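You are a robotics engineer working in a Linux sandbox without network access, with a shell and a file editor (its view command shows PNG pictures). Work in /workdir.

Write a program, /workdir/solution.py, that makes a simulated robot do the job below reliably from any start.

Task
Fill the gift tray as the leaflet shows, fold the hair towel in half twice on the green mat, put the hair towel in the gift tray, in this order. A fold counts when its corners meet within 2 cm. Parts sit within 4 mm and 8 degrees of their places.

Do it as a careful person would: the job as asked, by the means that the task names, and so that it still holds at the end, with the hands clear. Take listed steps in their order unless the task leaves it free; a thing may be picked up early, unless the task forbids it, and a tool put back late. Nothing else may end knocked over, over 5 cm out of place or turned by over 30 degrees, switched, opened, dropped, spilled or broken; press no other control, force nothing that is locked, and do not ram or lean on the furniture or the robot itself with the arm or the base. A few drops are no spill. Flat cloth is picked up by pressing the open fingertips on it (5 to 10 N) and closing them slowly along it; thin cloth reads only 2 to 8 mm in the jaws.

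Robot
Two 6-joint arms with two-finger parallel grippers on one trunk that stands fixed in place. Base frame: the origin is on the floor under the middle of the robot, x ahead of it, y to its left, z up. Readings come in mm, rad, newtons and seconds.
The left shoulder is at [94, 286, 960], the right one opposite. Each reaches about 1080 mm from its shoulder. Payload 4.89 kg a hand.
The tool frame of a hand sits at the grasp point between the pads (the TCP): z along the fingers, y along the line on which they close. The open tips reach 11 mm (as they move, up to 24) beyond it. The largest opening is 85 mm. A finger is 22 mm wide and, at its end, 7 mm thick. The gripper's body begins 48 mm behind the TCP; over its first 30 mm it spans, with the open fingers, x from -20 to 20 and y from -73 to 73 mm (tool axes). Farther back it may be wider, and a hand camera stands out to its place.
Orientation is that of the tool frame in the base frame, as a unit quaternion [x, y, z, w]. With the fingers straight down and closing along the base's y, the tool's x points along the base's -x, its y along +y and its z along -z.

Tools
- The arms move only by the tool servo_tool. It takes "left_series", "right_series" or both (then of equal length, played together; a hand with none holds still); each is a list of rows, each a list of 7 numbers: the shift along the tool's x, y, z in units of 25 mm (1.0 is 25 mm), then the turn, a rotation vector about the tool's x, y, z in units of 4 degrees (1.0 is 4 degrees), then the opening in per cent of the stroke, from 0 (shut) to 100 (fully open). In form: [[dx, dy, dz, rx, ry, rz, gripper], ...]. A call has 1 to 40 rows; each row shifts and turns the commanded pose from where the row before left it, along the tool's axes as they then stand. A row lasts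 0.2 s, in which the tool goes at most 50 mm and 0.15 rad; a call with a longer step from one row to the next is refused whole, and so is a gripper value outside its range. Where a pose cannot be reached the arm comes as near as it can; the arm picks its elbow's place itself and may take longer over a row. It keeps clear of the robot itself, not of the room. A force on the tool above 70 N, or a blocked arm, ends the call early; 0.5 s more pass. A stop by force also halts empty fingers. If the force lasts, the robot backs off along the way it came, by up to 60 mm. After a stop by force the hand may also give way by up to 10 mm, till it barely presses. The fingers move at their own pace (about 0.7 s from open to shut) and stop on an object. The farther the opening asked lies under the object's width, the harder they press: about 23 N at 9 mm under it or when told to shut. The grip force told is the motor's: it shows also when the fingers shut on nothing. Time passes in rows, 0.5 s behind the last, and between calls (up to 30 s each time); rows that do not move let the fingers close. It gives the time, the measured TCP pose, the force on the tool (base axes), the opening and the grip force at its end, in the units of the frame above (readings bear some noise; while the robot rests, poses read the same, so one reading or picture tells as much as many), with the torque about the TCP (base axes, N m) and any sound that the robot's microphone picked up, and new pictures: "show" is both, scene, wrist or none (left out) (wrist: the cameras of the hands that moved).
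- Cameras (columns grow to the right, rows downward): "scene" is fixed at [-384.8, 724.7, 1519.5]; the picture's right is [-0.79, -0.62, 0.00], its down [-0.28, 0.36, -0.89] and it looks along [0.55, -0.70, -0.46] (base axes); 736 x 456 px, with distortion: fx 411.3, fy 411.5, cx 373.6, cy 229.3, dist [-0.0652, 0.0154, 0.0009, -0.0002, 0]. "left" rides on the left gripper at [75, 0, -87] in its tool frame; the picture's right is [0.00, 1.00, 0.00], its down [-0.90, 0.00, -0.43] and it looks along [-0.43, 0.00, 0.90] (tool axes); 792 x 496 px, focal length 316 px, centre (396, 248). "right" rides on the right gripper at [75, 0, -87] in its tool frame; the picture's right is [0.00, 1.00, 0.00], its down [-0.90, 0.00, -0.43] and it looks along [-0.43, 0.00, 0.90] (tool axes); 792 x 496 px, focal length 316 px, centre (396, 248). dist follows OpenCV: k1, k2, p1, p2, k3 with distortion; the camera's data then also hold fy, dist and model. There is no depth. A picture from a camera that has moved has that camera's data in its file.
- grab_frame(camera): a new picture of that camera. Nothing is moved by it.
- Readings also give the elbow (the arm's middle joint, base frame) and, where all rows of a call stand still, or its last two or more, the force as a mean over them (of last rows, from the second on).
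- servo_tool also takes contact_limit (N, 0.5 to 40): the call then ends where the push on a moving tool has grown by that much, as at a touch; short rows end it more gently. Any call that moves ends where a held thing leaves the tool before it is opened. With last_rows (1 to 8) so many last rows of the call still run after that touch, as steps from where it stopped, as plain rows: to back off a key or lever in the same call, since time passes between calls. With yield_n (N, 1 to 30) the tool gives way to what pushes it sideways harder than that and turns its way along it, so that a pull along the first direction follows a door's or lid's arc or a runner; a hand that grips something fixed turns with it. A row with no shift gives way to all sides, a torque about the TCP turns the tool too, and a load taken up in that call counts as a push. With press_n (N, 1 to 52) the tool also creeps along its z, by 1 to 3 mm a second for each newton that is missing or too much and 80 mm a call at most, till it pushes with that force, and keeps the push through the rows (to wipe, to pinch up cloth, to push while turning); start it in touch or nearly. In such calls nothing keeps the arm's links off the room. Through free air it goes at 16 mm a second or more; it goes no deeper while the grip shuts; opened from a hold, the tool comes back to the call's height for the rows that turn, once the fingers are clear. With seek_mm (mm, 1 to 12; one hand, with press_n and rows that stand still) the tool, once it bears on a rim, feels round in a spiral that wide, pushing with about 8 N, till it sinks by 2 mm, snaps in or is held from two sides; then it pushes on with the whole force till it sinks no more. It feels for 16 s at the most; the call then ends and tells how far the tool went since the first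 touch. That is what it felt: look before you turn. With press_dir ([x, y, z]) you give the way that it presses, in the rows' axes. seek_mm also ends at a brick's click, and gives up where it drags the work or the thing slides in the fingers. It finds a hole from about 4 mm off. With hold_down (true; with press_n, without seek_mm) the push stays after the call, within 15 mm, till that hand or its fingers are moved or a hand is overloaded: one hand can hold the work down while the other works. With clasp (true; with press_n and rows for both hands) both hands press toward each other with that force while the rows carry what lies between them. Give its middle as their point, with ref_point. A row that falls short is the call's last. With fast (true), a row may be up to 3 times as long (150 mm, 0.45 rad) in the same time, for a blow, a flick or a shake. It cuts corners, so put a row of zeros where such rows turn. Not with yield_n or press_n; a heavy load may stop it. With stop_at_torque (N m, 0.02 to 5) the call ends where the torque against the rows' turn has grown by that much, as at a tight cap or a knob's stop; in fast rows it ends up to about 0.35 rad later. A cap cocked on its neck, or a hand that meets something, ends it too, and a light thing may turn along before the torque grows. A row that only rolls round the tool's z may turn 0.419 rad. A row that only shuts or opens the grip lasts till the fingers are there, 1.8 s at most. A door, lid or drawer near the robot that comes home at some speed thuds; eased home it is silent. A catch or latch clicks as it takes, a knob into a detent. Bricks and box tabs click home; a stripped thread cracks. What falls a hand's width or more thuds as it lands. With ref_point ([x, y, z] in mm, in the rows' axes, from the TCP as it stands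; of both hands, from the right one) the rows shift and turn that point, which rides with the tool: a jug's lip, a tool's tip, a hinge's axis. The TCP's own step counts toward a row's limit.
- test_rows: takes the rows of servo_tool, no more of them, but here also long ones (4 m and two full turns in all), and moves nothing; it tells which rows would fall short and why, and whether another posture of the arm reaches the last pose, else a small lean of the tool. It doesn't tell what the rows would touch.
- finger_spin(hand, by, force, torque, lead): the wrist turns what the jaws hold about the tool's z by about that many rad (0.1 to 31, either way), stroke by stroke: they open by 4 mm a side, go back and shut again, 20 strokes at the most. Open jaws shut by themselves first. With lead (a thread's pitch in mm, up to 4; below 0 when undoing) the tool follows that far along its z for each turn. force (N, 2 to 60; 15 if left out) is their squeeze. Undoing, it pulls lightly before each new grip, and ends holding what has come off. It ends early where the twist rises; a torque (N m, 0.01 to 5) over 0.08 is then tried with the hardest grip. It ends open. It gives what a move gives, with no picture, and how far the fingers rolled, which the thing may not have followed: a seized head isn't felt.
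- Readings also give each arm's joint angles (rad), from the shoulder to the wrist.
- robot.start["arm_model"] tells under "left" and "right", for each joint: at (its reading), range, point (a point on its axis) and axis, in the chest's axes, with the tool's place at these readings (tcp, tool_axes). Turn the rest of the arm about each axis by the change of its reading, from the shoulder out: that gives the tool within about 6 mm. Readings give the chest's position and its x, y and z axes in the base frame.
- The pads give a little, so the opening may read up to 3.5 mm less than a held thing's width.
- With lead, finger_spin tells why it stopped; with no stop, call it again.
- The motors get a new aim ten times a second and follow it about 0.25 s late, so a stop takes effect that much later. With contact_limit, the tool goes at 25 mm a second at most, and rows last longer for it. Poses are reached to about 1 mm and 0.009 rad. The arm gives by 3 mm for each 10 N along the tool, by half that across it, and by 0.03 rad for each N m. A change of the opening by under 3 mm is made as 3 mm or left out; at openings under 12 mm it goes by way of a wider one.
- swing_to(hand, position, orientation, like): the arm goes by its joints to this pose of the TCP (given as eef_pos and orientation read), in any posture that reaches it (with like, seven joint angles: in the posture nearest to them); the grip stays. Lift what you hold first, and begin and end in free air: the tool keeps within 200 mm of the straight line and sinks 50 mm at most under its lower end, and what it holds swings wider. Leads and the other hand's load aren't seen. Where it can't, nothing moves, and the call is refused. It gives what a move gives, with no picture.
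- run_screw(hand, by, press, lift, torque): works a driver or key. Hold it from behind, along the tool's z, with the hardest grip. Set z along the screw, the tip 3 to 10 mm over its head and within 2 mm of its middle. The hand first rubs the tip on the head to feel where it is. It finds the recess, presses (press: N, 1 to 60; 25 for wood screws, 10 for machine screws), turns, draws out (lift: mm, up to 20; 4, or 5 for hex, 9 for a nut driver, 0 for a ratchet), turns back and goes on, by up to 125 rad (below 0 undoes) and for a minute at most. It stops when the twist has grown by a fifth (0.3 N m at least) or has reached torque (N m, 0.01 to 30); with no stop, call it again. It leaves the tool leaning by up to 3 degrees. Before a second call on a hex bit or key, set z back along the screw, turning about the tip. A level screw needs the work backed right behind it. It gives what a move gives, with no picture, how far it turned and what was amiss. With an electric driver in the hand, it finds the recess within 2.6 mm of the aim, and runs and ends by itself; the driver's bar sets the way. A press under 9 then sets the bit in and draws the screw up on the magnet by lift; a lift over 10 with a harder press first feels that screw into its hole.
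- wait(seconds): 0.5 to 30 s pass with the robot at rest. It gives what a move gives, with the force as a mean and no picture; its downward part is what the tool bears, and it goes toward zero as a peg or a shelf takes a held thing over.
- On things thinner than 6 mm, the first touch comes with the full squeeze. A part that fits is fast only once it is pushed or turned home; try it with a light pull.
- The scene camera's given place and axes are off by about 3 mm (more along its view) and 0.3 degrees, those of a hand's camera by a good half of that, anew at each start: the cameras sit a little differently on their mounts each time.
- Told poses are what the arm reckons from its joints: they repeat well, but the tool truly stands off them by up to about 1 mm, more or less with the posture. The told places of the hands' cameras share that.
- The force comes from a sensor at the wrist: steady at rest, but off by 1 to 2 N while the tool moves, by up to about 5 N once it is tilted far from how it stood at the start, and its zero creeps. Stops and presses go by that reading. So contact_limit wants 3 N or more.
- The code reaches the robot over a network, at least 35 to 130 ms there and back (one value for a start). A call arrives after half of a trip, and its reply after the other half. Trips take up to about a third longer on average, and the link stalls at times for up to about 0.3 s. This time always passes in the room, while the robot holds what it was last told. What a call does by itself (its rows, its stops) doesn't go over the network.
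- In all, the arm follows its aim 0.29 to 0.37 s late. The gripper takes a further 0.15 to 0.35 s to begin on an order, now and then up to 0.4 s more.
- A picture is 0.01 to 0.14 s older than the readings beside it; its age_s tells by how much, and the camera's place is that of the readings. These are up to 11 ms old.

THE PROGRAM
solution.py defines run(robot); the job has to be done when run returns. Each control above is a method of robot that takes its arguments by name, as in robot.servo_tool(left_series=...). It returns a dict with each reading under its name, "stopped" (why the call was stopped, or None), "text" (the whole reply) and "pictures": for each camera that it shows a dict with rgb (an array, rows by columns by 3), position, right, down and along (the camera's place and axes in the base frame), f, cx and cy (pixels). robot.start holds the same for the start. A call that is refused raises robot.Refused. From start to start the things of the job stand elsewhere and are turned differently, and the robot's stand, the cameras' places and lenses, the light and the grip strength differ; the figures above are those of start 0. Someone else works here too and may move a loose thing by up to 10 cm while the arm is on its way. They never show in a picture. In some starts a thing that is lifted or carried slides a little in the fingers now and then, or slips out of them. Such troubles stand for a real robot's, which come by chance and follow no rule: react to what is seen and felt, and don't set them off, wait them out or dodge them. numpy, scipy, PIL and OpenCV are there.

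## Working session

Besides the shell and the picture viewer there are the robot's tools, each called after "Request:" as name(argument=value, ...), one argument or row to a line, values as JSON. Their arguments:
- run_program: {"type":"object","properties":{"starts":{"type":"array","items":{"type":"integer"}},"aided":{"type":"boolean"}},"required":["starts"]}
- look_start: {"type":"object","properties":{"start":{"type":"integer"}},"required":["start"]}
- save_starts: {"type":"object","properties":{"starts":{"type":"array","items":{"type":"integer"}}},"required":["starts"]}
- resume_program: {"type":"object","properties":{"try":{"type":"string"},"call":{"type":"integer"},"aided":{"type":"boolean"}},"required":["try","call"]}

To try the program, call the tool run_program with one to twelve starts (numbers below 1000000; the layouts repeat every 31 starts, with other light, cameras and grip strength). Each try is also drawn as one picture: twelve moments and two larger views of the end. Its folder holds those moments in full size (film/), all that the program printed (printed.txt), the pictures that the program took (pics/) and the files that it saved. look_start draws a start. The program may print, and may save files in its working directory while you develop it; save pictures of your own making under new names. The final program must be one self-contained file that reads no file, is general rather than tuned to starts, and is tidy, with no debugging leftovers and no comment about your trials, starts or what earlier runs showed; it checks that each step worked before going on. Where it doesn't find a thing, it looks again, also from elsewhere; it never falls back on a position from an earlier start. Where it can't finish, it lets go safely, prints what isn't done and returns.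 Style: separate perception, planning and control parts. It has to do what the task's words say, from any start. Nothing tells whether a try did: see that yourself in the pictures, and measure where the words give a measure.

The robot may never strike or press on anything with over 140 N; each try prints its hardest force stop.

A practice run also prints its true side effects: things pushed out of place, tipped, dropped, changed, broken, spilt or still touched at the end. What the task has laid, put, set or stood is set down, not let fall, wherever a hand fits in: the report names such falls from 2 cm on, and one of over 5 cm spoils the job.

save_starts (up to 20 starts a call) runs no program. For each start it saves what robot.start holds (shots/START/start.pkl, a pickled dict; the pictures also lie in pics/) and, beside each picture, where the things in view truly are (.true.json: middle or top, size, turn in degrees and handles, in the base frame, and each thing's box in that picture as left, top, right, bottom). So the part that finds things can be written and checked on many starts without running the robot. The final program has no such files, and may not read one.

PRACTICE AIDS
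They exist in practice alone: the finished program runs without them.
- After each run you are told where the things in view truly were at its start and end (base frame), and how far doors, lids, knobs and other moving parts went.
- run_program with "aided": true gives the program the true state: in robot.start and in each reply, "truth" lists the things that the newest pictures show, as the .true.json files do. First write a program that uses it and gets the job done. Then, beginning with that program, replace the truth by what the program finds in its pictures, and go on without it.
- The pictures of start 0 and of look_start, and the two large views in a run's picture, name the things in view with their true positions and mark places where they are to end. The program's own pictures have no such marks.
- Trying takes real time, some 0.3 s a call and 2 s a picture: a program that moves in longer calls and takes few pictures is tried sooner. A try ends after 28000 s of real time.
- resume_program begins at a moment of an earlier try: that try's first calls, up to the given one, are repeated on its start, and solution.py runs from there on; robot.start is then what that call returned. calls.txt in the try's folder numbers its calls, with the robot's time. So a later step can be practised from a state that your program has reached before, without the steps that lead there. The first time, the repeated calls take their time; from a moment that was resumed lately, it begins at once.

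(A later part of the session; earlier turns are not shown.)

```bash
cd /workdir && cat src/b_see.py
```

```text
# ============================================================== perception

class Colours:
    """Colour classes of a picture, from ratios that the light's strength does not change."""

    def __init__(self, rgb):
        r, g, b = np.moveaxis(rgb + 4.0, -1, 0)
        self.rgb, self.red, self.yellow, self.level = rgb, np.log(r / g), np.log(g / b), g

    def mat(self):
        return (self.red < -0.07) & (np.abs(self.yellow - 0.1) < 0.22) & (self.level > 25)

    def terry(self):
        return (self.yellow > 0.63) & (self.red > 0.08) & (self.red < 0.55)

    def wood(self):
        return (self.red > 0.1) & (self.red < 0.7) & (self.yellow > 0.12) & (self.yellow < 0.63)

    def pale(self):
        return (self.red > -0.13) & (self.red + self.yellow < 0.42) & (self.yellow > -0.1) & (self.level > 90)

    def cream(self):
        return self.pale() & (self.yellow > 0.1) & (self.red + self.yellow < 0.34)

    def hued(self, hue, spread=30, level=0.1):
        h, s, v = np.moveaxis(cv2.cvtColor(self.rgb / np.float32(255), cv2.COLOR_RGB2HSV), -1, 0)
        return (np.abs(wrap(h - hue, 360)) < spread) & (s > 0.25) & (v > level)

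    def own(self, part):
        """The colour that tells a part from the others."""
        return self.pale() & (self.yellow < 0.26) if part.hue is None else self.hued(part.hue, 18, 0.25)


@dataclass
class Plan:
    """A top view of one level: rows run along the frame's u, columns along its v."""
    rgb: np.ndarray
    seen: np.ndarray
    frame: Frame
    step: float

    def place(self, row, column):
        rows, columns = self.seen.shape
        return self.frame.point((row - (rows - 1) / 2) * self.step, (column - (columns - 1) / 2) * self.step)

    def places(self):
        return self.place(*np.indices(self.seen.shape))


class View:
    """A hand camera's picture; `error` is how far the camera's given place is off, `gains` undo its colour cast."""

    def __init__(self, picture, opening, error=0.0, gains=None):
        self.rgb = (picture["rgb"] * (1.0 if gains is None else gains)).astype(np.float32)
        self.eye = np.array(picture["position"]) - error
        self.axes = np.array([picture[k] for k in ("right", "down", "along")])
        self.focal, self.centre = picture["f"], np.array([picture["cx"], picture["cy"]]) - 0.5
        side = np.array([[0.11, 0.075], [0.16, 0.28], [0.38, 0.31], [1.1, 0.8], [1.1, 2.0]])
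        side += np.array([[0.37, 0.05], [0.48, 0.06], [0.66, 0.1], [0.5, 0.0], [0.5, 0.0]]) * opening / STROKE
        gripper = self.centre + self.focal * np.vstack([side, side[::-1] * [-1, 1]])
        self.clear = cv2.fillPoly(np.ones(self.rgb.shape[:2], np.float32), [gripper.astype(np.int32)], 0)

    def project(self, points):
        ray = (points - self.eye) @ self.axes.T
        return self.centre + self.focal * ray[..., :2] / np.maximum(ray[..., 2:], 1e-3)

    def sample(self, image, points):
        """The image's values at a grid of points in the room."""
        return cv2.remap(image, self.project(points).astype(np.float32), None, cv2.INTER_LINEAR)

    def plan(self, frame, size, z, step):
        plan = Plan(None, np.zeros((int(size[0] / step), int(size[1] / step)), bool), frame, step)
        points = at(plan.places(), z)
        blur = max(0.6, 0.4 * step * self.focal / (self.eye[2] - z))
        plan.rgb = self.sample(cv2.GaussianBlur(self.rgb, (0, 0), blur), points)
        plan.seen = self.sample(self.clear, points) > 0.99
        return plan


def disc(radius, step, inner=-1.0):
    """An averaging kernel in the shape of a disc or ring."""
    reach = int(20 / step)
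    r = np.hypot(*np.mgrid[-reach:reach + 1, -reach:reach + 1]) * step
    kernel = np.clip((radius - r) / step + 0.5, 0, 1) * np.clip((r - inner) / step + 0.5, 0, 1)
    return (kernel / kernel.sum()).astype(np.float32)


def best_rectangle(plan, votes, size, yaws, border, allowed=True):
    """The rectangle that has the most votes inside and the fewest around it, and its share of them."""
    reach = int((np.hypot(*size) / 2 + 1.5 * border) / plan.step)
    offsets = np.moveaxis(np.mgrid[-reach:reach + 1, -reach:reach + 1], 0, -1) * plan.step
    best = (-np.inf, None)
    for yaw in yaws:
        outside = (np.abs(Frame(np.zeros(2), yaw).local(offsets)) - np.array(size) / 2).max(-1)
        kernel = (np.clip(-outside / plan.step * 2, -1, 1) * (outside < border)).astype(np.float32)
        score = np.where(allowed, cv2.filter2D(votes.astype(np.float32), -1, kernel,
                                               borderType=cv2.BORDER_CONSTANT), -np.inf)
        peak = np.unravel_index(score.argmax(), score.shape)
        if score[peak] > best[0]:
            best = (score[peak], Frame(plan.place(*peak), plan.frame.yaw + yaw))
    return best[1], best[0] * plan.step ** 2 / np.prod(size)


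def find_mat_and_tray(views):
    """Rough frames of the mat and the tray, both facing the back of the table, or None."""
    room = Frame(np.array([720.0, 50.0]), 0.0), (1150, 1600)
    plans = [view.plan(*room, MAT_TOP, 5.0) for view in views]
    tones = [Colours(plan.rgb) for plan in plans]
    votes = sum(p.seen * (c.mat() * 1.0 - c.wood()) for p, c in zip(plans, tones))
    mat, share = best_rectangle(plans[0], np.sign(votes), MAT_SIZE, np.arange(0, 180, 1.5) * DEG, 30)
    if share < 0.45:
        return None
    votes, marks = 0, 0
    for view, plan, tone in zip(views, plans, tones):
        green = plan.seen & tone.mat() & mat.holds(plan.places(), MAT_SIZE)
        if green.sum() > 200:
            higher = view.plan(*room, TRAY_RIM - 8, 5.0)
            colours = Colours(higher.rgb)
            dark = colours.level < 1.1 * np.median(tone.level[green])
            votes += higher.seen * (colours.wood() * (dark * 2.0 - 1) - colours.mat())
            marks += higher.seen & (colours.hued(PARTS[1].hue) | colours.hued(PARTS[2].hue))
    places = plans[0].places()
    beside = np.linalg.norm(places - mat.o, axis=-1) < 600
    tray, share = best_rectangle(plans[0], np.sign(votes), TRAY_SIZE, np.arange(0, 90, 1.5) * DEG, 20, beside)
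    marks = (marks > 0) & (np.linalg.norm(places - tray.o, axis=-1) < 300)
    if share < 0.45 or marks.sum() < 10:
        return None
    mat = mat.facing(tray.o - np.median(places[marks], axis=0))
    return mat, tray.facing(mat.u, np.pi / 2)


def white_balance(view, mat):
    """The gains that give the mat its own colour in a view, or None where too little of it is seen."""
    plan = view.plan(mat, np.array(MAT_SIZE) - 20, MAT_TOP, 4.0)
    green = plan.seen & Colours(plan.rgb).mat()
    return MAT_COLOUR / np.median(plan.rgb[green], axis=0) if green.sum() > 300 else None


def rim_model():
    """Points on the tops of the tray's inner walls, with the directions across these walls."""
    ring = heading(np.arange(0, 360, 10) * DEG).T
    points = [at([WELL_ROW, part.seat] + WELL_RADIUS * ring, WELL_RIM) for part in PARTS[:3]]
    across = [ring] * 3
    for axis, side in itertools.product(np.eye(2), (-1, 1)):
        along = np.outer(np.linspace(-0.42, 0.42, 12), axis[::-1] * POCKET_SIZE)
        points.append(at([WELL_ROW, PARTS[3].seat] + side * axis * POCKET_SIZE / 2 + along, POCKET_RIM))
        across.append(np.tile(axis, (12, 1)))
    points.append(at([[DIVIDER, v] for v in np.linspace(-120, 120, 48)], TRAY_RIM))
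    across.append(np.tile([1.0, 0.0], (48, 1)))
    return np.vstack(points), at(np.vstack(across), 0.0)


def match(view, image, guess, probes, reach, angle, hidden=False):
    """Shift and turn a pattern to where the image is brightest on its first probes against the others."""
    level, clear = np.log(cv2.GaussianBlur(image, (0, 0), 0.7) + 4), view.clear * np.logical_not(hidden)

    def contrast(moves):
        frames = [guess.moved(*move) for move in moves]
        on, *off = (np.array([at(f.point(p[:, 0], p[:, 1]), p[:, 2]) for f in frames]) for p in probes)
        step = view.sample(level, on) - np.mean([view.sample(level, p) for p in off], axis=0)
        seen = view.sample(clear, on) > 0.99
        return (0.4 * np.tanh(step / 0.4) * seen).sum(1) / np.maximum(seen.sum(1), 0.4 * seen.shape[1])

    move, spans = np.zeros(3), np.array([reach, reach, angle])
    for counts in ((int(1.5 * reach) | 1,) * 2 + (9,), (7, 7, 7), (7, 7, 7)):
        axes = [np.unique(np.linspace(-span, span, count)) for span, count in zip(spans, counts)]
        moves = move + np.array(list(itertools.product(*axes)))
        scores = contrast(moves)
        move, spans = moves[scores.argmax()], spans * 2 / (np.array(counts) - 1)
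    return guess.moved(*move), float(scores.max())


def fit_tray(view, guess, reach=6.0):
    """The tray's frame from the light tops of its inner walls, or None where they are not near the guess."""
    points, across = rim_model()
    parts = ndimage.binary_dilation(ndimage.binary_opening(Colours(view.rgb).pale(), iterations=3), iterations=4)
    tray, score = match(view, view.rgb[..., 0], guess, (points, points - 2.8 * across, points + 2.8 * across),
                        reach, 0.4 * reach * DEG, parts)
    return tray if score > 0.12 else None


def find_bottle(view, hue, around, size, foot):
    """Where a bottle of this hue stands: a white cap over a coloured shoulder."""
    step = 1.0
    caps = view.plan(around, size, foot + BOTTLE_HEIGHT, step)
    white = np.log(caps.rgb.min(-1) + 4)
    standing_out = cv2.filter2D(white, -1, disc(CAP_RADIUS - 1, step) - disc(CAP_RADIUS + 4, step, CAP_RADIUS + 1))
    capped = cv2.filter2D(Colours(caps.rgb).pale() * np.float32(caps.seen), -1, disc(CAP_RADIUS - 2, step))
    colour = Colours(view.plan(around, size, foot + SHOULDER_HEIGHT, step).rgb).hued(hue)
    ringed = cv2.filter2D(np.float32(colour), -1, disc(BOTTLE_RADIUS - 0.5, step, CAP_RADIUS + 1.5))
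    score = np.clip(standing_out, 0, None) * ringed * (capped > 0.8)
    peak = np.unravel_index(score.argmax(), score.shape)
    if score[peak] < 0.08:
        return None
    ring = heading(np.arange(0, 360, 10) * DEG).T
    probes = [at((CAP_RADIUS + side) * ring, foot + BOTTLE_HEIGHT) for side in (-1.5, 1.5)]
    return match(view, view.rgb.min(-1), Frame(caps.place(*peak), 0.0), probes, 2.5, 0.0)[0]


def find_soap(view, around, size, foot):
    """The frame of the standing soap's pale top, u across it."""
    top = foot + SOAP_SIZE[2]
    plan = view.plan(around, size, top, 1.5)
    colours = Colours(plan.rgb)
    cream = colours.cream() & (colours.level > 0.5 * np.percentile(colours.level[plan.seen], 99.5))
    soap, share = best_rectangle(plan, plan.seen * (cream * 2.0 - 1), SOAP_SIZE[:2], np.arange(0, 180, 6) * DEG, 6)
    if share < 1.0:
        return None
    probes = [[], []]
    for axis, side, share in itertools.product(np.eye(2), (-1, 1), np.linspace(-0.4, 0.4, 10)):
        edge = (side * axis / 2 + share * axis[::-1]) * SOAP_SIZE[:2]
        probes[0].append(edge - 1.5 * side * axis)
        probes[1].append(edge + 1.5 * side * axis)
    paleness = view.rgb[..., 2] ** 2 / (view.rgb[..., 0] + 4)
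    return match(view, paleness, soap, [at(p, top) for p in probes], 3.5, 6 * DEG)[0]


def find_part(view, part, around, size, foot=TABLE):
    if part.hue is None:
        return find_soap(view, around, size, foot)
    return find_bottle(view, part.hue, around, size, foot)


def patches(view, part, around):
    """The places on the table that show enough of a part's colour, the likeliest first."""
    plan = view.plan(around, (520, 900), TABLE + 25, 2.0)
    labels, count = ndimage.label(ndimage.binary_opening(Colours(plan.rgb).own(part) & plan.seen, np.ones((6, 6))))
    found = [plan.places()[labels == k + 1] for k in range(count)]
    return sorted((patch.mean(0) for patch in found if 450 < len(patch) * plan.step ** 2 < 4500),
                  key=lambda xy: length(xy - around.o))


def fallen_bottle(views, part, near):
    """The pose of a bottle's middle, z toward its cap, from its outline in several views, and how well that fits."""
    ring = heading(np.arange(0, 360, 30) * DEG).T
    foot, label, shoulder = (at(BOTTLE_RADIUS * ring, z - BOTTLE_HEIGHT / 2) for z in (0, 30, SHOULDER_HEIGHT))
    shapes = np.vstack([foot, shoulder, at(CAP_RADIUS * ring, BOTTLE_HEIGHT / 2)]), np.vstack([foot, label])
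    windows = []
    for view in views:
        colours, middle = Colours(view.rgb), view.project(at(near, TABLE + 25)).round()
        masks = ndimage.binary_closing(colours.own(part) | colours.pale(), np.ones((7, 7))), colours.own(part)
        windows += [(view, shape, middle - 110, cv2.getRectSubPix(np.float32(2.0 * mask - 1) * view.clear, (221, 221), middle))
                    for shape, mask in zip(shapes, masks)]

    def posed(x):
        axes = Rotation.from_euler("ZY", x[3:]).as_matrix()
        return Pose(x[:3] + 27 * axes[:, 2], axes)

    def votes(pose):
        outlines = [cv2.convexHull(np.int32(16 * (view.project(pose.p + shape @ pose.R.T) - origin)))
                    for view, shape, origin, _ in windows]
        return np.concatenate([window[cv2.fillConvexPoly(np.zeros(window.shape, np.uint8), outline, 1, shift=4) > 0]
                               for (*_, window), outline in zip(windows, outlines)])

    bounds = [*np.add.outer(near, (-22, 22)), (TABLE + 12, TABLE + 60), (-4, 4), (0, 2.3)]
    pose = posed(optimize.differential_evolution(lambda x: -votes(posed(x)).sum(), bounds, strategy="rand1bin",
                                                 popsize=10, maxiter=70, tol=0.005, seed=0, polish=False).x)
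    return pose, votes(pose).mean()


def fallen_soap(views, part, near):
    """The pose of the soap's middle, z toward its red stripe, from the face that is uppermost, and how well that fits."""
    fits = []
    for order, foot in itertools.product(([0, 1, 2], [1, 2, 0], [0, 2, 1]), (TABLE + 2, WELL_RIM - 8, WELL_RIM + 4)):
        size = np.take(SOAP_SIZE, order)
        plans = [view.plan(Frame(near, 0.0), (120, 120), foot + size[2], 1.5) for view in views]
        votes = np.mean([plan.seen * (2.0 * ndimage.binary_closing(Colours(plan.rgb).own(part), np.ones((5, 5))) - 1)
                         for plan in plans], axis=0)
        face, share = best_rectangle(plans[0], votes, size[:2], np.arange(0, 180, 5) * DEG, 6)
        on_face = face.holds(plans[0].places(), size[:2] + 2)
        stripe = np.sum([np.maximum(Colours(plan.rgb).red - 0.3, 0)[on_face] for plan in plans], axis=0)
        axes = turn(UP, face.yaw + np.pi * (stripe @ face.local(plans[0].places()[on_face])[:, 1] < 0))[:, np.argsort(order)]
        axes[:, 0] *= np.sign(np.linalg.det(axes))
        fits.append((Pose(at(face.o, foot + size[2] / 2), axes), share * np.prod(size[:2] / (size[:2] + 12))))
    return max(fits, key=lambda fit: fit[1])


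def find_fallen(views, part, near, foot):
    """The pose of a part's middle however it stands or lies, z toward its top; or None."""
    tops = [find_bottle(view, part.hue, Frame(near, 0.0), (90, 90), foot) for view in views if part.hue is not None]
    if tops and all(tops) and np.ptp([top.o for top in tops], axis=0).max() < 6:
        return Pose(at(np.mean([top.o for top in tops], axis=0), foot + part.height / 2), np.eye(3))
    pose, fit = (fallen_soap if part.hue is None else fallen_bottle)(views, part, near) if views else (None, 0.0)
    note(f' fallen {fit:.2f}', end='')
    return pose if fit > 0.0 else None
```

```bash
cd /workdir && cat src/f_tray.py
```

```text
# ================================================================= the job

class Bench:
    """Finds the mat and the tray, and keeps the room's record of them up to date."""

    def __init__(self, hands):
        self.hands, self.room = hands, hands.room

    def survey(self):
        """Find the mat and the tray from high above, tilting the cameras further where they are not seen."""
        hands, views = self.hands, []
        for height, tilt in ((440, 12), (480, 30), (480, -10)):
            goals = {h: Pose(at(hands.aim[h].p, TABLE + height), tool_axes(0.0, tilt * DEG)) for h in HANDS}
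            near = {h: goal.toward(self.room.rest(h).raised(goal.p[2]), 0.5) for h, goal in goals.items()}
            hands.travel([goals, near], jaws=dict.fromkeys(HANDS, 0.0))
            views += [hands.view(h) for h in HANDS]
            found = find_mat_and_tray(views)
            if found:
                self.room.mat, self.room.tray = found
                return
        raise Setback("the mat and the tray are not to be seen")

    def look_at_tray(self, turns=0):
        """A view of the tray's front row and the parts before it, which also brings the tray's frame up to date."""
        for attempt in range(3):
            tray = self.room.tray
            yaws = tray.yaw + np.roll([0, 180, 90, -90], -turns - attempt) * DEG
            view = self.hands.look(tray.point(WELL_ROW - 10, 0), 340, yaws)
            tray = fit_tray(view, tray, 18.0)
            if tray:
                self.room.tray = tray
                return view
            self.survey()
        raise Setback("the tray is not to be seen")


class Filler:
    """Puts the bottles and the soap into the tray's front row."""

    LOOK_HEIGHT = 255.0
    LIFT, HIGH_LIFT = 48.0, 105.0  # to clear the tray's walls, and the standing bottles too
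    TRIES = 7

    def __init__(self, hands, bench):
        self.hands, self.bench, self.room = hands, bench, hands.room
        ends = self.room.tray.point(WELL_ROW, np.array([-150, 150]))
        self.hand = min(HANDS, key=lambda h: np.linalg.norm(ends - self.room.arms[h].base[:2], axis=1).max())
        self.places, self.upset = dict.fromkeys(PARTS), set()

    def fill(self):
        """Put in each part that is not yet in its place, and tell which ones are still missing."""
        missing = self.take_stock()
        if missing:
            self.room.filled = False
            self.hands.calibrate(self.hand, self.room.tray.point(WELL_ROW, 0), self.LOOK_HEIGHT)
        for _ in range(2):
            for part in missing:
                self.persist(part)
            missing = missing and self.take_stock()
        self.room.filled = True
        return missing

    def persist(self, part):
        for attempt in range(self.TRIES):
            try:
                if (part not in self.upset and attempt < 2) or self.stand_up(part, attempt == 4):
                    self.put_in(part)
                return
            except Setback as setback:
                print(f"Trying again: {setback}")
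                self.let_go()

    def take_stock(self, turns=0):
        """Note where the parts stand, and tell which of them are not in their places."""
        view = self.bench.look_at_tray(turns)
        for part in PARTS:
            was_seated = self.is_seated(part, 7)
            self.places[part] = find_part(view, part, self.room.tray.moved(WELL_ROW, 0), (360, 560))
            if was_seated and not self.is_seated(part, 7):
                self.places[part] = self.find_at_seat(part) or self.places[part]
        note_stock(self)
        return [part for part in PARTS if part in self.upset or not self.is_seated(part, 7)]

    def find_at_seat(self, part):
        return find_part(self.look_down(self.seat(part).o), part, self.seat(part), (120, 120), TRAY_FLOOR)

    def seat(self, part):
        return self.room.tray.moved(WELL_ROW, part.seat)

    def is_seated(self, part, within):
        place, seat = self.places[part], self.seat(part)
        return (place is not None and length(place.o - seat.o) < within
                and (part.hue is not None or abs(wrap(place.yaw - seat.yaw, np.pi)) < 8 * DEG))

    def floor(self, xy):
        return TRAY_FLOOR if self.room.tray.holds(xy, TRAY_SIZE) else TABLE

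    def other_bottles(self, part):
        return [place.o for other, place in self.places.items() if place and other is not part and other.hue is not None]

    def along_row(self):
        """The two ways to hold the hand across the row, the one nearer to its present turn first."""
        facing = bearing(-self.hands.aim[self.hand].R[:, 0])
        return sorted(self.room.tray.yaw + np.array([90, -90]) * DEG, key=lambda yaw: abs(wrap(yaw - facing)))

    def look_down(self, xy):
        return self.hands.look(xy, self.LOOK_HEIGHT, self.along_row(), [self.hand], slants=(0, 8, 16), lead=0.0)

    def look_at_seat(self, part):
        """Take the tray's frame anew, from straight above a part's seat."""
        for attempt in range(3):
            tray = fit_tray(self.look_down(self.seat(part).o), self.room.tray)
            if tray:
                self.room.tray = tray
                return
            self.take_stock()
        raise Setback("the tray is not to be seen")

    def locate(self, part):
        """The part's place as seen from straight above it."""
        for attempt in range(4):
            known = self.places[part]
            if known:
                place = self.places[part] = find_part(self.look_down(known.o), part, known, (240, 240), self.floor(known.o))
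                if place and length(place.o - known.o) < 12:
                    return place
            if not self.places[part]:
                self.take_stock(attempt + 1)
        self.upset.add(part)
        raise Setback(f"the {part.name} is not seen standing")

    def put_in(self, part):
        self.look_at_seat(part)
        place = self.locate(part)
        origin = self.pick(part, place)
        seat = Pose(at(self.seat(part).o, TRAY_FLOOR + part.grip), tool_axes(self.along_row()[0]))
        if not self.set_down(part, seat):
            self.set_down(part, origin)
            raise Setback(f"the {part.name} does not go into its place")
        self.let_go()
        self.places[part] = self.find_at_seat(part)
        note_seat(self, part)
        if not self.is_seated(part, 4.5):
            raise Setback(f"the {part.name} does not sit in its place")
        self.upset.discard(part)

    def pick(self, part, place):
        """Grip a standing part from above; the pose in which that was done."""
        hands, hand, opening = self.hands, self.hand, part.width + 13
        yaws = place.yaw + np.array([90, -90]) * DEG if part.hue is None else self.along_row()[0] + np.arange(0, 360, 15) * DEG
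        yaws = sorted(yaws, key=lambda yaw: abs(wrap(yaw - self.along_row()[0]))
                      - min(finger_room(place.o, yaw, opening, self.other_bottles(part)), 10))
        height = self.floor(place.o) + part.grip
        above = hands.travel([{hand: Pose(at(place.o, height + 65), tool_axes(yaw))} for yaw in yaws], {hand: opening})[hand]
        now = find_part(hands.view(hand), part, place, (240, 240), self.floor(place.o))
        if now and length(now.o - place.o) > 13:
            self.places[part] = now
            raise Setback(f"the {part.name} has moved")
        self.upset.add(part)
        hands.move({hand: [above.raised(height + 40)]})
        if hands.feel(hand, above.raised(height), 6):
            raise Setback(f"the fingers met something above the {part.name}")
        self.grip(hand, part, part.width)
        return hands.aim[hand]

    def grip(self, hand, part, width):
        self.hands.set_jaws({hand: width - 12}, rows=3, rest=3)
        if abs(self.hands.opening(hand) - width + 1.5) > 4:
            raise Setback(f"the {part.name} is not in the jaws")

    def set_down(self, part, goal):
        """Carry the held part, as low as the other things allow, and lower it; True if it gets all the way down."""
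        hands, hand, start = self.hands, self.hand, self.hands.aim[self.hand]
        way = low_way(start.p[:2], goal.p[:2], self.other_bottles(part), 43 if part.hue is not None else 52)
        height = TABLE + part.grip + (self.LIFT if way else self.HIGH_LIFT)
        stops = [Pose(at(xy, height), axes) for xy, axes in zip(way or [start.p, goal.p], (start.R, goal.R, goal.R))]
        note_carry(self, part, way, stops)
        hands.move({hand: [*stops, goal.raised(WELL_RIM + part.grip + 12)]}, 120)
        for limit in (4, 6, 8):
            hands.feel(hand, goal.shifted(-2 * UP), limit, 15)
            if abs(hands.opening(hand) - part.width + 1.5) > 4:
                raise Setback(f"the {part.name} slipped from the fingers")
            if hands.pose(hand).p[2] < goal.p[2] + 8:
                return True
        note('STUCK', part.name, round(hands.pose(hand).p[2] - goal.p[2], 1))
        hands.play({hand: [hands.aim[hand]] * 2}, press_n=8, seek_mm=4)
        return hands.pose(hand).p[2] < goal.p[2] + 8

    def let_go(self):
        """Lower whatever is held till it stands, open the fingers and rise."""
        hands = self.hands
        for hand in HANDS:
            if hands.opening(hand) > hands.jaws[hand] + 5 and hands.force(hand)[2] < 2 and hands.aim[hand].p[2] > TABLE + 75:
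                hands.feel(hand, hands.aim[hand].raised(TABLE + 35), 5)
            if hands.aim[hand].p[2] < SAFE:
                hands.set_jaws({hand: hands.opening(hand) + 12}, rows=2)
                hands.rise(hand)

    def search(self, part):
        """The pose of a part that may have fallen over or rolled away, or None."""
        hands, tray = self.hands, self.room.tray
        last = self.places[part] or self.seat(part)
        tried = self.other_bottles(part) if part.hue is None else []
        for u, v in ((-130, 0), (0, 0), (-130, -300), (-130, 300), (100, -300), (100, 300), (-130, -600)):
            try:
                view = hands.look(tray.point(u, v), 400, tray.yaw + np.array([0, 2, 1, -1]) * 90 * DEG)
            except Setback:
                continue
            standing = find_part(view, part, last, (360, 560))
            for near in patches(view, part, last)[:4] + ([standing.o] if standing else []):
                if self.room.mat.local(near)[0] < LEAFLET_FOOT and all(length(near - xy) > 25 for xy in tried):
                    tried.append(near)
                    pose = find_fallen(hands.look_around(near, 280), part, near, self.floor(near))
                    note_fallen(self, part, pose, near)
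                    if pose:
                        return pose
        return None

    def stand_up(self, part, anyway):
        """Bring a part to stand, in the empty bay unless it stands already; False if it is lost."""
        self.take_stock()
        for go in range(3):
            pose = self.search(part)
            if pose is None:
                return False
            self.places[part] = Frame(pose.p[:2], 0.0)
            standing = pose.R[2, 2] > 0.9 and pose.p[2] < self.floor(pose.p) + part.height / 2 + 12
            if standing and (go or not anyway):
                return True
            self.retrieve(part, pose)
        raise Setback(f"the {part.name} does not stand")

    def retrieve(self, part, lying):
        hands, plan = self.hands, plan_retrieval(self.room, part, lying, self.other_bottles(part))
        if plan is None:
            raise Setback(f"the {part.name} lies out of reach")
        hand, width, grip, down = plan
        hands.travel([{hand: grip.raised(SAFE)}], {hand: width + 16})
        hands.feel(hand, grip.shifted(-4 * UP), 4)
        hands.move({hand: [hands.aim[hand].shifted(1.5 * UP)]})
        self.grip(hand, part, width)
        hands.move({hand: [grip.raised(SAFE), down.raised(SAFE), down.shifted(25 * UP)]}, 120)
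        hands.feel(hand, down.shifted(-12 * UP), 4, 15)
        hands.set_jaws({hand: width + 16}, rows=4)
        hands.feel(hand, down.shifted(20 * UP - 40 * down.R[:, 2]), 8)
        hands.rise(hand)
        self.places[part] = self.room.tray.moved(BAY, 0)
```

```bash
cd /workdir && cat src/c_cloth.py src/e_control.py
```

```text
def view_shift(first, second, around, size):
    """How far the table appears shifted in one view against another from the same place, or None."""
    step, reach = 0.5, 24

    def detail(view):
        level = np.log(view.plan(around, (size, size), MAT_TOP, step).rgb.mean(-1) + 4)
        return level - cv2.GaussianBlur(level, (0, 0), 4 / step)

    likeness = cv2.matchTemplate(detail(first), detail(second)[reach:-reach, reach:-reach], cv2.TM_CCOEFF_NORMED)
    rows, columns = np.array(np.unravel_index(likeness.argmax(), likeness.shape)) - reach
    return around.point(rows * step, columns * step) - around.o if likeness.max() > 0.4 else None


@dataclass
class Corner:
    """A pointed place of an outline, with the directions of its two edges."""
    tip: np.ndarray
    edges: np.ndarray
    angle: float

    @property
    def outward(self):
        return -unit(self.edges.sum(0))


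@dataclass
class Sheet:
    """Cloth that lies as a rectangle; its corners are near right, far right, far left and near left."""
    corners: np.ndarray
    rounded: float = 0.0  # how far the outline stays from the corner that it fills least

    @property
    def frame(self):
        a, b, c, d = self.corners
        return Frame(self.corners.mean(0), bearing(c + d - a - b) - np.pi / 2)

    @property
    def sides(self):
        """The widths at the right and left end, then the lengths of the near and far edge."""
        return np.linalg.norm(self.corners[[0, 3, 0, 1]] - self.corners[[1, 2, 3, 2]], axis=1)

    def corner(self, k):
        edges = [unit(self.corners[(k + step) % 4] - self.corners[k]) for step in (1, -1)]
        return Corner(self.corners[k], np.array(edges), np.pi / 2)

    def measures(self, size, slack):
        return bool((np.abs(self.sides - np.repeat(size, 2)) < np.repeat(slack, 2)).all())


class Cloth:
    """The towel's outline at a height, as all the given views agree on it."""

    STEP = 1.5

    def __init__(self, views, mat, tray):
        plans = [view.plan(mat.moved(0, 100), (800, 1100), MAT_TOP + 4, self.STEP) for view in views]
        places = plans[0].places()
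        back = mat.local(places)[..., 0]
        on_mat, on_tray = mat.holds(places, np.array(MAT_SIZE) - 24), tray.holds(places, np.add(TRAY_SIZE, 10))
        free = (back > TABLE_EDGE + 3) & (back < LEAFLET_FOOT) & ~(on_tray & (tray.local(places)[..., 0] < DIVIDER))
        seen = np.any([plan.seen for plan in plans], axis=0)
        mask = seen & np.all([self.towel_mask(plan, on_mat, on_tray, free) | ~plan.seen for plan in plans], axis=0)
        self.on_tray = (mask & on_tray).sum() * self.STEP ** 2 > 2500
        self.white = places[mask & np.any([self.white_mask(plan) for plan in plans], axis=0)]
        contours, _ = cv2.findContours(np.uint8(mask), cv2.RETR_EXTERNAL, cv2.CHAIN_APPROX_NONE)
        contour = max(contours, key=cv2.contourArea, default=np.zeros((1, 1, 2), np.int32))
        columns, rows = contour[:, 0].T
        self.area = cv2.contourArea(contour) * self.STEP ** 2
        self.found = self.area > 0.1 * TOWEL_WIDTH * TOWEL_LENGTH
        self.outline = plans[0].place(rows, columns)
        self.hidden = ndimage.binary_dilation(~seen, iterations=3)[rows, columns]
        self.centre = (self.outline.min(0) + self.outline.max(0)) / 2

    @staticmethod
    def white_mask(plan):
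        colours = Colours(plan.rgb)
        bright = np.percentile(np.append(plan.rgb[plan.seen & colours.terry(), 0], 255), 60)
        return plan.seen & colours.pale() & (plan.rgb[..., 2] > 0.58 * bright)

    @classmethod
    def towel_mask(cls, plan, on_mat, on_tray, free):
        """Yellow terry together with the white hem and stripe, which are looked for where nothing else is white."""
        colours = Colours(plan.rgb)
        terry = colours.terry() | (on_mat & colours.wood() & (colours.yellow > 0.35))
        terry &= ~on_tray | (colours.yellow - colours.red > 0.45)
        terry = ndimage.binary_opening(terry & plan.seen, iterations=2)
        near = ndimage.distance_transform_edt(~terry) * cls.STEP < 14
        white = cls.white_mask(plan)
        broad = ndimage.binary_dilation(ndimage.binary_opening(white & ~on_mat, np.ones((15, 15))), iterations=3)
        white &= near & free & ~broad
        return ndimage.binary_opening(ndimage.binary_closing(terry | white, np.ones((5, 5))), np.ones((3, 3)))

    def tips(self):
        """The places where the outline comes to a point."""
        way = np.r_[0, np.cumsum(np.linalg.norm(np.diff(self.outline, axis=0), axis=1))]
        stations = np.arange(0, way[-1], 1.0)
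        points = np.stack([np.interp(stations, way, values) for values in (*self.outline.T, self.hidden)], 1)
        line, hidden = ndimage.gaussian_filter1d(points[:, :2], 2, axis=0, mode="wrap"), points[:, 2]
        ahead, behind = (np.roll(line, shift, axis=0) - line for shift in (-36, 36))
        sense = np.sign(cv2.contourArea(np.float32(line), True))
        angles = sense * (np.arctan2(*behind.T[::-1]) - np.arctan2(*ahead.T[::-1])) % (2 * np.pi)
        pointed = (angles == ndimage.minimum_filter1d(angles, 51, mode="wrap")) & (angles < 140 * DEG)
        return [Corner(line[k], np.array([unit(ahead[k]), unit(behind[k])]), angles[k])
                for k in np.flatnonzero(pointed & (hidden == 0))]

    def inner_spots(self):
        """Places on the cloth: just inside its corners, the sharpest first, and then anywhere, the deepest first."""
        outline = np.float32(self.outline)
        grid = self.centre + np.array(list(itertools.product(range(-240, 241, 30), repeat=2)))
        depths = np.array([cv2.pointPolygonTest(outline, xy, True) for xy in grid.tolist()])
        tips = sorted(self.tips(), key=lambda corner: corner.angle)
        return ([corner.tip - inset * corner.outward for inset in (36, 56) for corner in tips]
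                + [grid[k] for k in np.argsort(-depths)[:12] if depths[k] > 15])

    def stripe_between(self, a, b):
        """How much of the white stripe shows where it would meet a long edge from a to b, from 0 to 1."""
        shares = [0.0]
        for shift, slant, side in itertools.product(range(-30, 31, 6), (-10, 0, 10), (-90, 90)):
            line = Frame((a + b) / 2 + shift * unit(b - a), bearing(b - a) + (side + slant) * DEG)
            along, across = line.local(self.white).T
            shares.append(len(np.unique(along[(np.abs(across) < 2.5) & (along > 10) & (along < 100)] // 5)) / 18)
        return max(shares)

    def sheet(self, away):
        """The rectangle that the cloth fills, its far edge toward a direction; None if it fills none."""
        centre, size, angle = cv2.minAreaRect(np.float32(self.outline))
        frame = Frame(np.array(centre, float), (angle + 90 * (size[0] > size[1])) * DEG).facing(away)
        half, corners = np.sort(size) / 2, []
        for signs in np.array([[-1, -1], [1, -1], [1, 1], [-1, 1]]):
            inset = half - frame.local(self.outline[~self.hidden]) * signs
            lines = []
            for across, along in (inset.T, inset.T[::-1]):
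                edge = (across < np.minimum(along, 35)) & (along > 18) & (along < 115)
                if edge.sum() < 25:
                    return None
                lines.append(np.polyfit(along[edge], across[edge], 1))
            (slope_u, inset_u), (slope_v, inset_v) = lines
            meeting = np.linalg.solve([[1, -slope_u], [-slope_v, 1]], [inset_u, inset_v])
            corners.append(frame.point(*(signs * (half - meeting))))
        corners = np.array(corners)
        rounded = max(np.linalg.norm(self.outline - corner, axis=1).min() for corner in corners)
        astray = max(abs(cv2.pointPolygonTest(np.float32(corners), point, True))
                     for point in self.outline[~self.hidden][::4].tolist())
        self.dbg = round(rounded), round(astray)
        return Sheet(corners, rounded) if rounded < 25 and astray < 24 else None


def stripe_showing(view, spine):
    """How many mm of the white stripe have come up over the second fold, which runs along a frame's u."""
    plan = view.plan(spine, (64, 90), MAT_TOP + 18, 0.4)
    colours = Colours(plan.rgb)
    terry = plan.seen & colours.terry()
    red = np.median(np.append(plan.rgb[terry, 0], 255))
    beside = (ndimage.distance_transform_edt(~terry) * plan.step < 10) & (colours.red > -0.1) & plan.seen
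    width = float(np.percentile((np.clip((plan.rgb[..., 2] / red - 0.7) / 0.15, 0, 1) * beside).sum(1), 80) * plan.step)
    note(f' w{width:.1f}', end='')
    return width


def corner_spread(view, corner, z):
    """How far apart the layers end at a corner, from the dark lines along their edges."""
    step, gaps = 0.5, []
    for along, inward in (corner.edges, corner.edges[::-1]):
        patch, strength = Frame(corner.tip + 45 * along + 42 * inward, bearing(inward) - np.pi / 2), 0.0
        for slant in np.arange(-12, 13, 2) * DEG:
            plan = view.plan(patch.moved(0, 0, slant), (50, 110), z, step)
            level = np.log(plan.rgb[..., 0] + 4)
            lines = ndimage.gaussian_filter(level, (3, 4)) - ndimage.gaussian_filter(level, (3, 0.8))
            strength = np.maximum(strength, np.percentile(lines * plan.seen, 35, axis=0))
        peaks = np.flatnonzero((strength == ndimage.maximum_filter1d(strength, 13)) & (strength > 0.02))
        outer = peaks[(strength[peaks] > 0.4 * strength.max()) & (peaks * step < 26)]
        gaps.append((peaks[-1] - outer[0]) * step if len(outer) else 0.0)
    note(f' e{gaps[0]:.0f},{gaps[1]:.0f}', end='')
    return length(gaps)


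# ================================================================= control

class Hands:
    """Turns poses in the base frame into servo rows and keeps the latest readings."""

    GIVE = 0.3  # mm that the arm yields along the tool for each newton

    def __init__(self, robot, room):
        self.robot, self.room = robot, room
        self.reply = robot.start
        self.aim = {h: self.pose(h) for h in HANDS}
        self.jaws = {h: min(self.opening(h), STROKE) for h in HANDS}
        self.camera_error = {h: np.zeros(3) for h in HANDS}
        self.gains = {}

    def pose(self, hand):
        return Pose(np.array(self.reply[hand + "_eef_pos"], float),
                    Rotation.from_quat(self.reply[hand + "_orientation"]).as_matrix())

    def opening(self, hand):
        return float(self.reply[hand + "_opening"])

    def force(self, hand):
        return np.array(self.reply[hand + "_wrist_force"], float)

    def view(self, hand):
        picture = grab(self, hand)["pictures"][hand]
        settings = picture, self.opening(hand), self.pose(hand).R @ self.camera_error[hand]
        if self.gains.get(hand) is None and self.room.mat is not None:
            self.gains[hand] = white_balance(View(*settings), self.room.mat)
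        return View(*settings, self.gains.get(hand))

    def rows(self, hand, poses, openings):
        rows, now = [], self.aim[hand]
        for pose, opening in zip(poses, openings):
            shift = now.R.T @ (pose.p - now.p) / 25.0
            spin = Rotation.from_matrix(now.R.T @ pose.R).as_rotvec(degrees=True) / 4.0
            rows.append([float(v) for v in (*shift, *spin, np.clip(opening / STROKE * 100, 0, 100))])
            now = pose
        return rows

    def play(self, tracks, jaws=None, **options):
        """Run the tracks, with one opening or one for each row in `jaws`; False if they were stopped."""
        if not self.room.allows_tracks(tracks, self.aim):
            note_fail(self, tracks)
            raise Setback("the arms cannot take that way")
        count = len(next(iter(tracks.values())))
        jaws = {h: np.broadcast_to((jaws or {}).get(h, self.jaws[h]), count) for h in tracks}
        for first in range(0, count, 40):
            part = slice(first, first + 40)
            series = {h + "_series": self.rows(h, tracks[h][part], jaws[h][part]) for h in tracks}
            try:
                self.reply = self.robot.servo_tool(**series, **options)
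            except self.robot.Refused as refusal:
                raise Setback(str(refusal)) from refusal
            for hand in tracks:
                aim, now = tracks[hand][part][-1], self.pose(hand)
                if "press_n" in options:
                    aim = now.shifted(-self.GIVE * options["press_n"] * UP)
                elif self.reply["stopped"] or length(aim.p - now.p) > 2.5 or aim.angle_to(now) > 0.02:
                    aim = now
                self.aim[hand], self.jaws[hand] = aim, float(jaws[hand][part][-1])
            if self.reply["stopped"]:
                note_stop(self, options)
                return False
        return True

    def tracks(self, ways, speed, eased=False):
        return make_tracks({h: [self.aim[h], *way] for h, way in ways.items()}, speed, eased)

    def move(self, ways, speed=240.0, jaws=None, eased=False, **options):
        """Go through each hand's waypoints; anything that stops the hands on the way is a setback."""
        if not self.play(self.tracks(ways, speed, eased), jaws, **options):
            raise Setback(self.reply["stopped"])

    def feel(self, hand, goal, limit, speed=25.0):
        """Go toward a pose till the hand meets something; True if it did."""
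        return not self.play(self.tracks({hand: [goal]}, speed), contact_limit=limit)

    def set_jaws(self, openings, rows=1, rest=2):
        """Change the openings over so many rows, with the hands at rest."""
        jaws = {h: np.r_[np.linspace(self.jaws[h], v, rows + 1)[1:], [v] * rest] for h, v in openings.items()}
        return self.play({h: [self.aim[h]] * (rows + rest) for h in openings}, jaws)

    def travel(self, choices, jaws=None):
        """Go to the first of the given sets of goals that can be reached, with any other hand out of the way."""
        room = self.room
        rests = {h: room.rest(h) for h in HANDS}
        idle = {h: rest for h, rest in rests.items() if length(self.aim[h].p - rest.p) > 5}
        for goals in choices:
            if not room.allows({**rests, **goals}, room.SPARE / 2):
                continue
            legs = [room.route(self.aim, {**idle, **goals})]
            if None in legs:
                legs = [room.route(self.aim, rests), room.route(rests, goals)]
            if None not in legs:
                if not all(self.play(tracks, jaws) for tracks in legs):
                    raise Setback(self.reply["stopped"])
                return goals
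        raise Setback("no way to get there")

    def rise(self, hand):
        """Rise from the table, drawing the arm in where it is at the end of its reach."""
        now = self.aim[hand]
        for rise in (SAFE - now.p[2]) * UP - np.outer([0, 30, 60], at(self.room.outward(hand, now.p[:2]), 0.0)):
            tracks = self.tracks({hand: [now.shifted(rise)]}, 100)
            if rise[2] > 0 and self.room.allows_tracks(tracks, self.aim):
                self.play(tracks)
                break

    def withdraw(self, hand):
        """Rise and, where there is a way, go to rest."""
        self.rise(hand)
        tracks = self.room.route(self.aim, {hand: self.room.rest(hand)})
        if tracks:
            self.play(tracks)

    def retire(self):
        """Open the fingers and take both hands well away from the work."""
        for hand in sorted(HANDS, key=lambda h: -self.aim[h].p[2]):
            with contextlib.suppress(Setback):
                self.set_jaws({hand: max(self.opening(hand) + 12, 35)})
                self.withdraw(hand)

    def look(self, target, height, yaws, hands=HANDS, slants=(0, 10, 20, 30, 40), lead=12.0, jaws=None):
        """A view of a point on the table, as straight from above as the arms allow."""
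        choices = [{h: viewpoint(target, height, yaw, toward, slant * DEG, lead * DEG)}
                   for slant in slants for h in self.room.nearest(target, hands) for yaw in yaws
                   for toward in (heading(yaw), self.room.outward(h, target))]
        hand, = self.travel(choices, jaws)
        return self.view(hand)

    def look_around(self, target, height):
        """Views of a point on the table that slant in from three sides."""
        sights = [(h, bearing(self.room.outward(h, target)) + yaw * DEG, lean * DEG)
                  for lean in (0, 15, 30) for h in self.room.nearest(target) for yaw in (0, 180, 45, -45)]
        for hand, yaw, lean in sights:
            ways = np.tan(lean) * self.room.outward(hand, target) + 0.3 * heading(yaw + np.array([120, 0, -120]) * DEG).T
            poses = [viewpoint(target, height, yaw, unit(way), np.arctan(length(way)), 0.0) for way in ways]
            if self.room.allows_legs({hand: poses}):
                return [self.view(*self.travel([{hand: pose}], {hand: 0.0})) for pose in poses]
        return []

    def calibrate(self, hand, spot, height):
        """Find the camera's offset on its mount: it changes sides when the hand turns round under it."""
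        ahead = bearing(spot - self.room.arms[hand].base[:2])
        views, axes = [], []
        for side in (1, -1):
            yaws = ahead + side * np.array([90, 70, 110]) * DEG
            views.append(self.look(spot, height, yaws, [hand], slants=[0], lead=0.0))
            axes.append(self.pose(hand).R[:2, :2])
        shift = view_shift(*views, Frame(spot, ahead), 0.4 * height)
        if shift is not None:
            self.camera_error[hand][:2] += np.linalg.solve(axes[0] - axes[1], shift)

    def pinch(self, hand, lean):
        """Press the open fingers on the cloth and shut them, the one toward `lean` staying put; True if they hold."""
        start, opening = self.aim[hand], self.jaws[hand]
        jaws = np.r_[np.linspace(opening, 0, 11)[1:], 0, 0]
        shut = opening - np.maximum(np.r_[opening, jaws[:-1]], 10)
        self.play({hand: [start.shifted(at(lean, 0.0) * gone / 2) for gone in shut]}, {hand: jaws},
                  press_n=7, press_dir=[float(v) for v in -start.R[2]])
        return self.holds_cloth(hand) and self.opening(hand) > 2.8

    def holds_cloth(self, hand):
        return self.jaws[hand] == 0 and 1.2 < self.opening(hand) < 19
```

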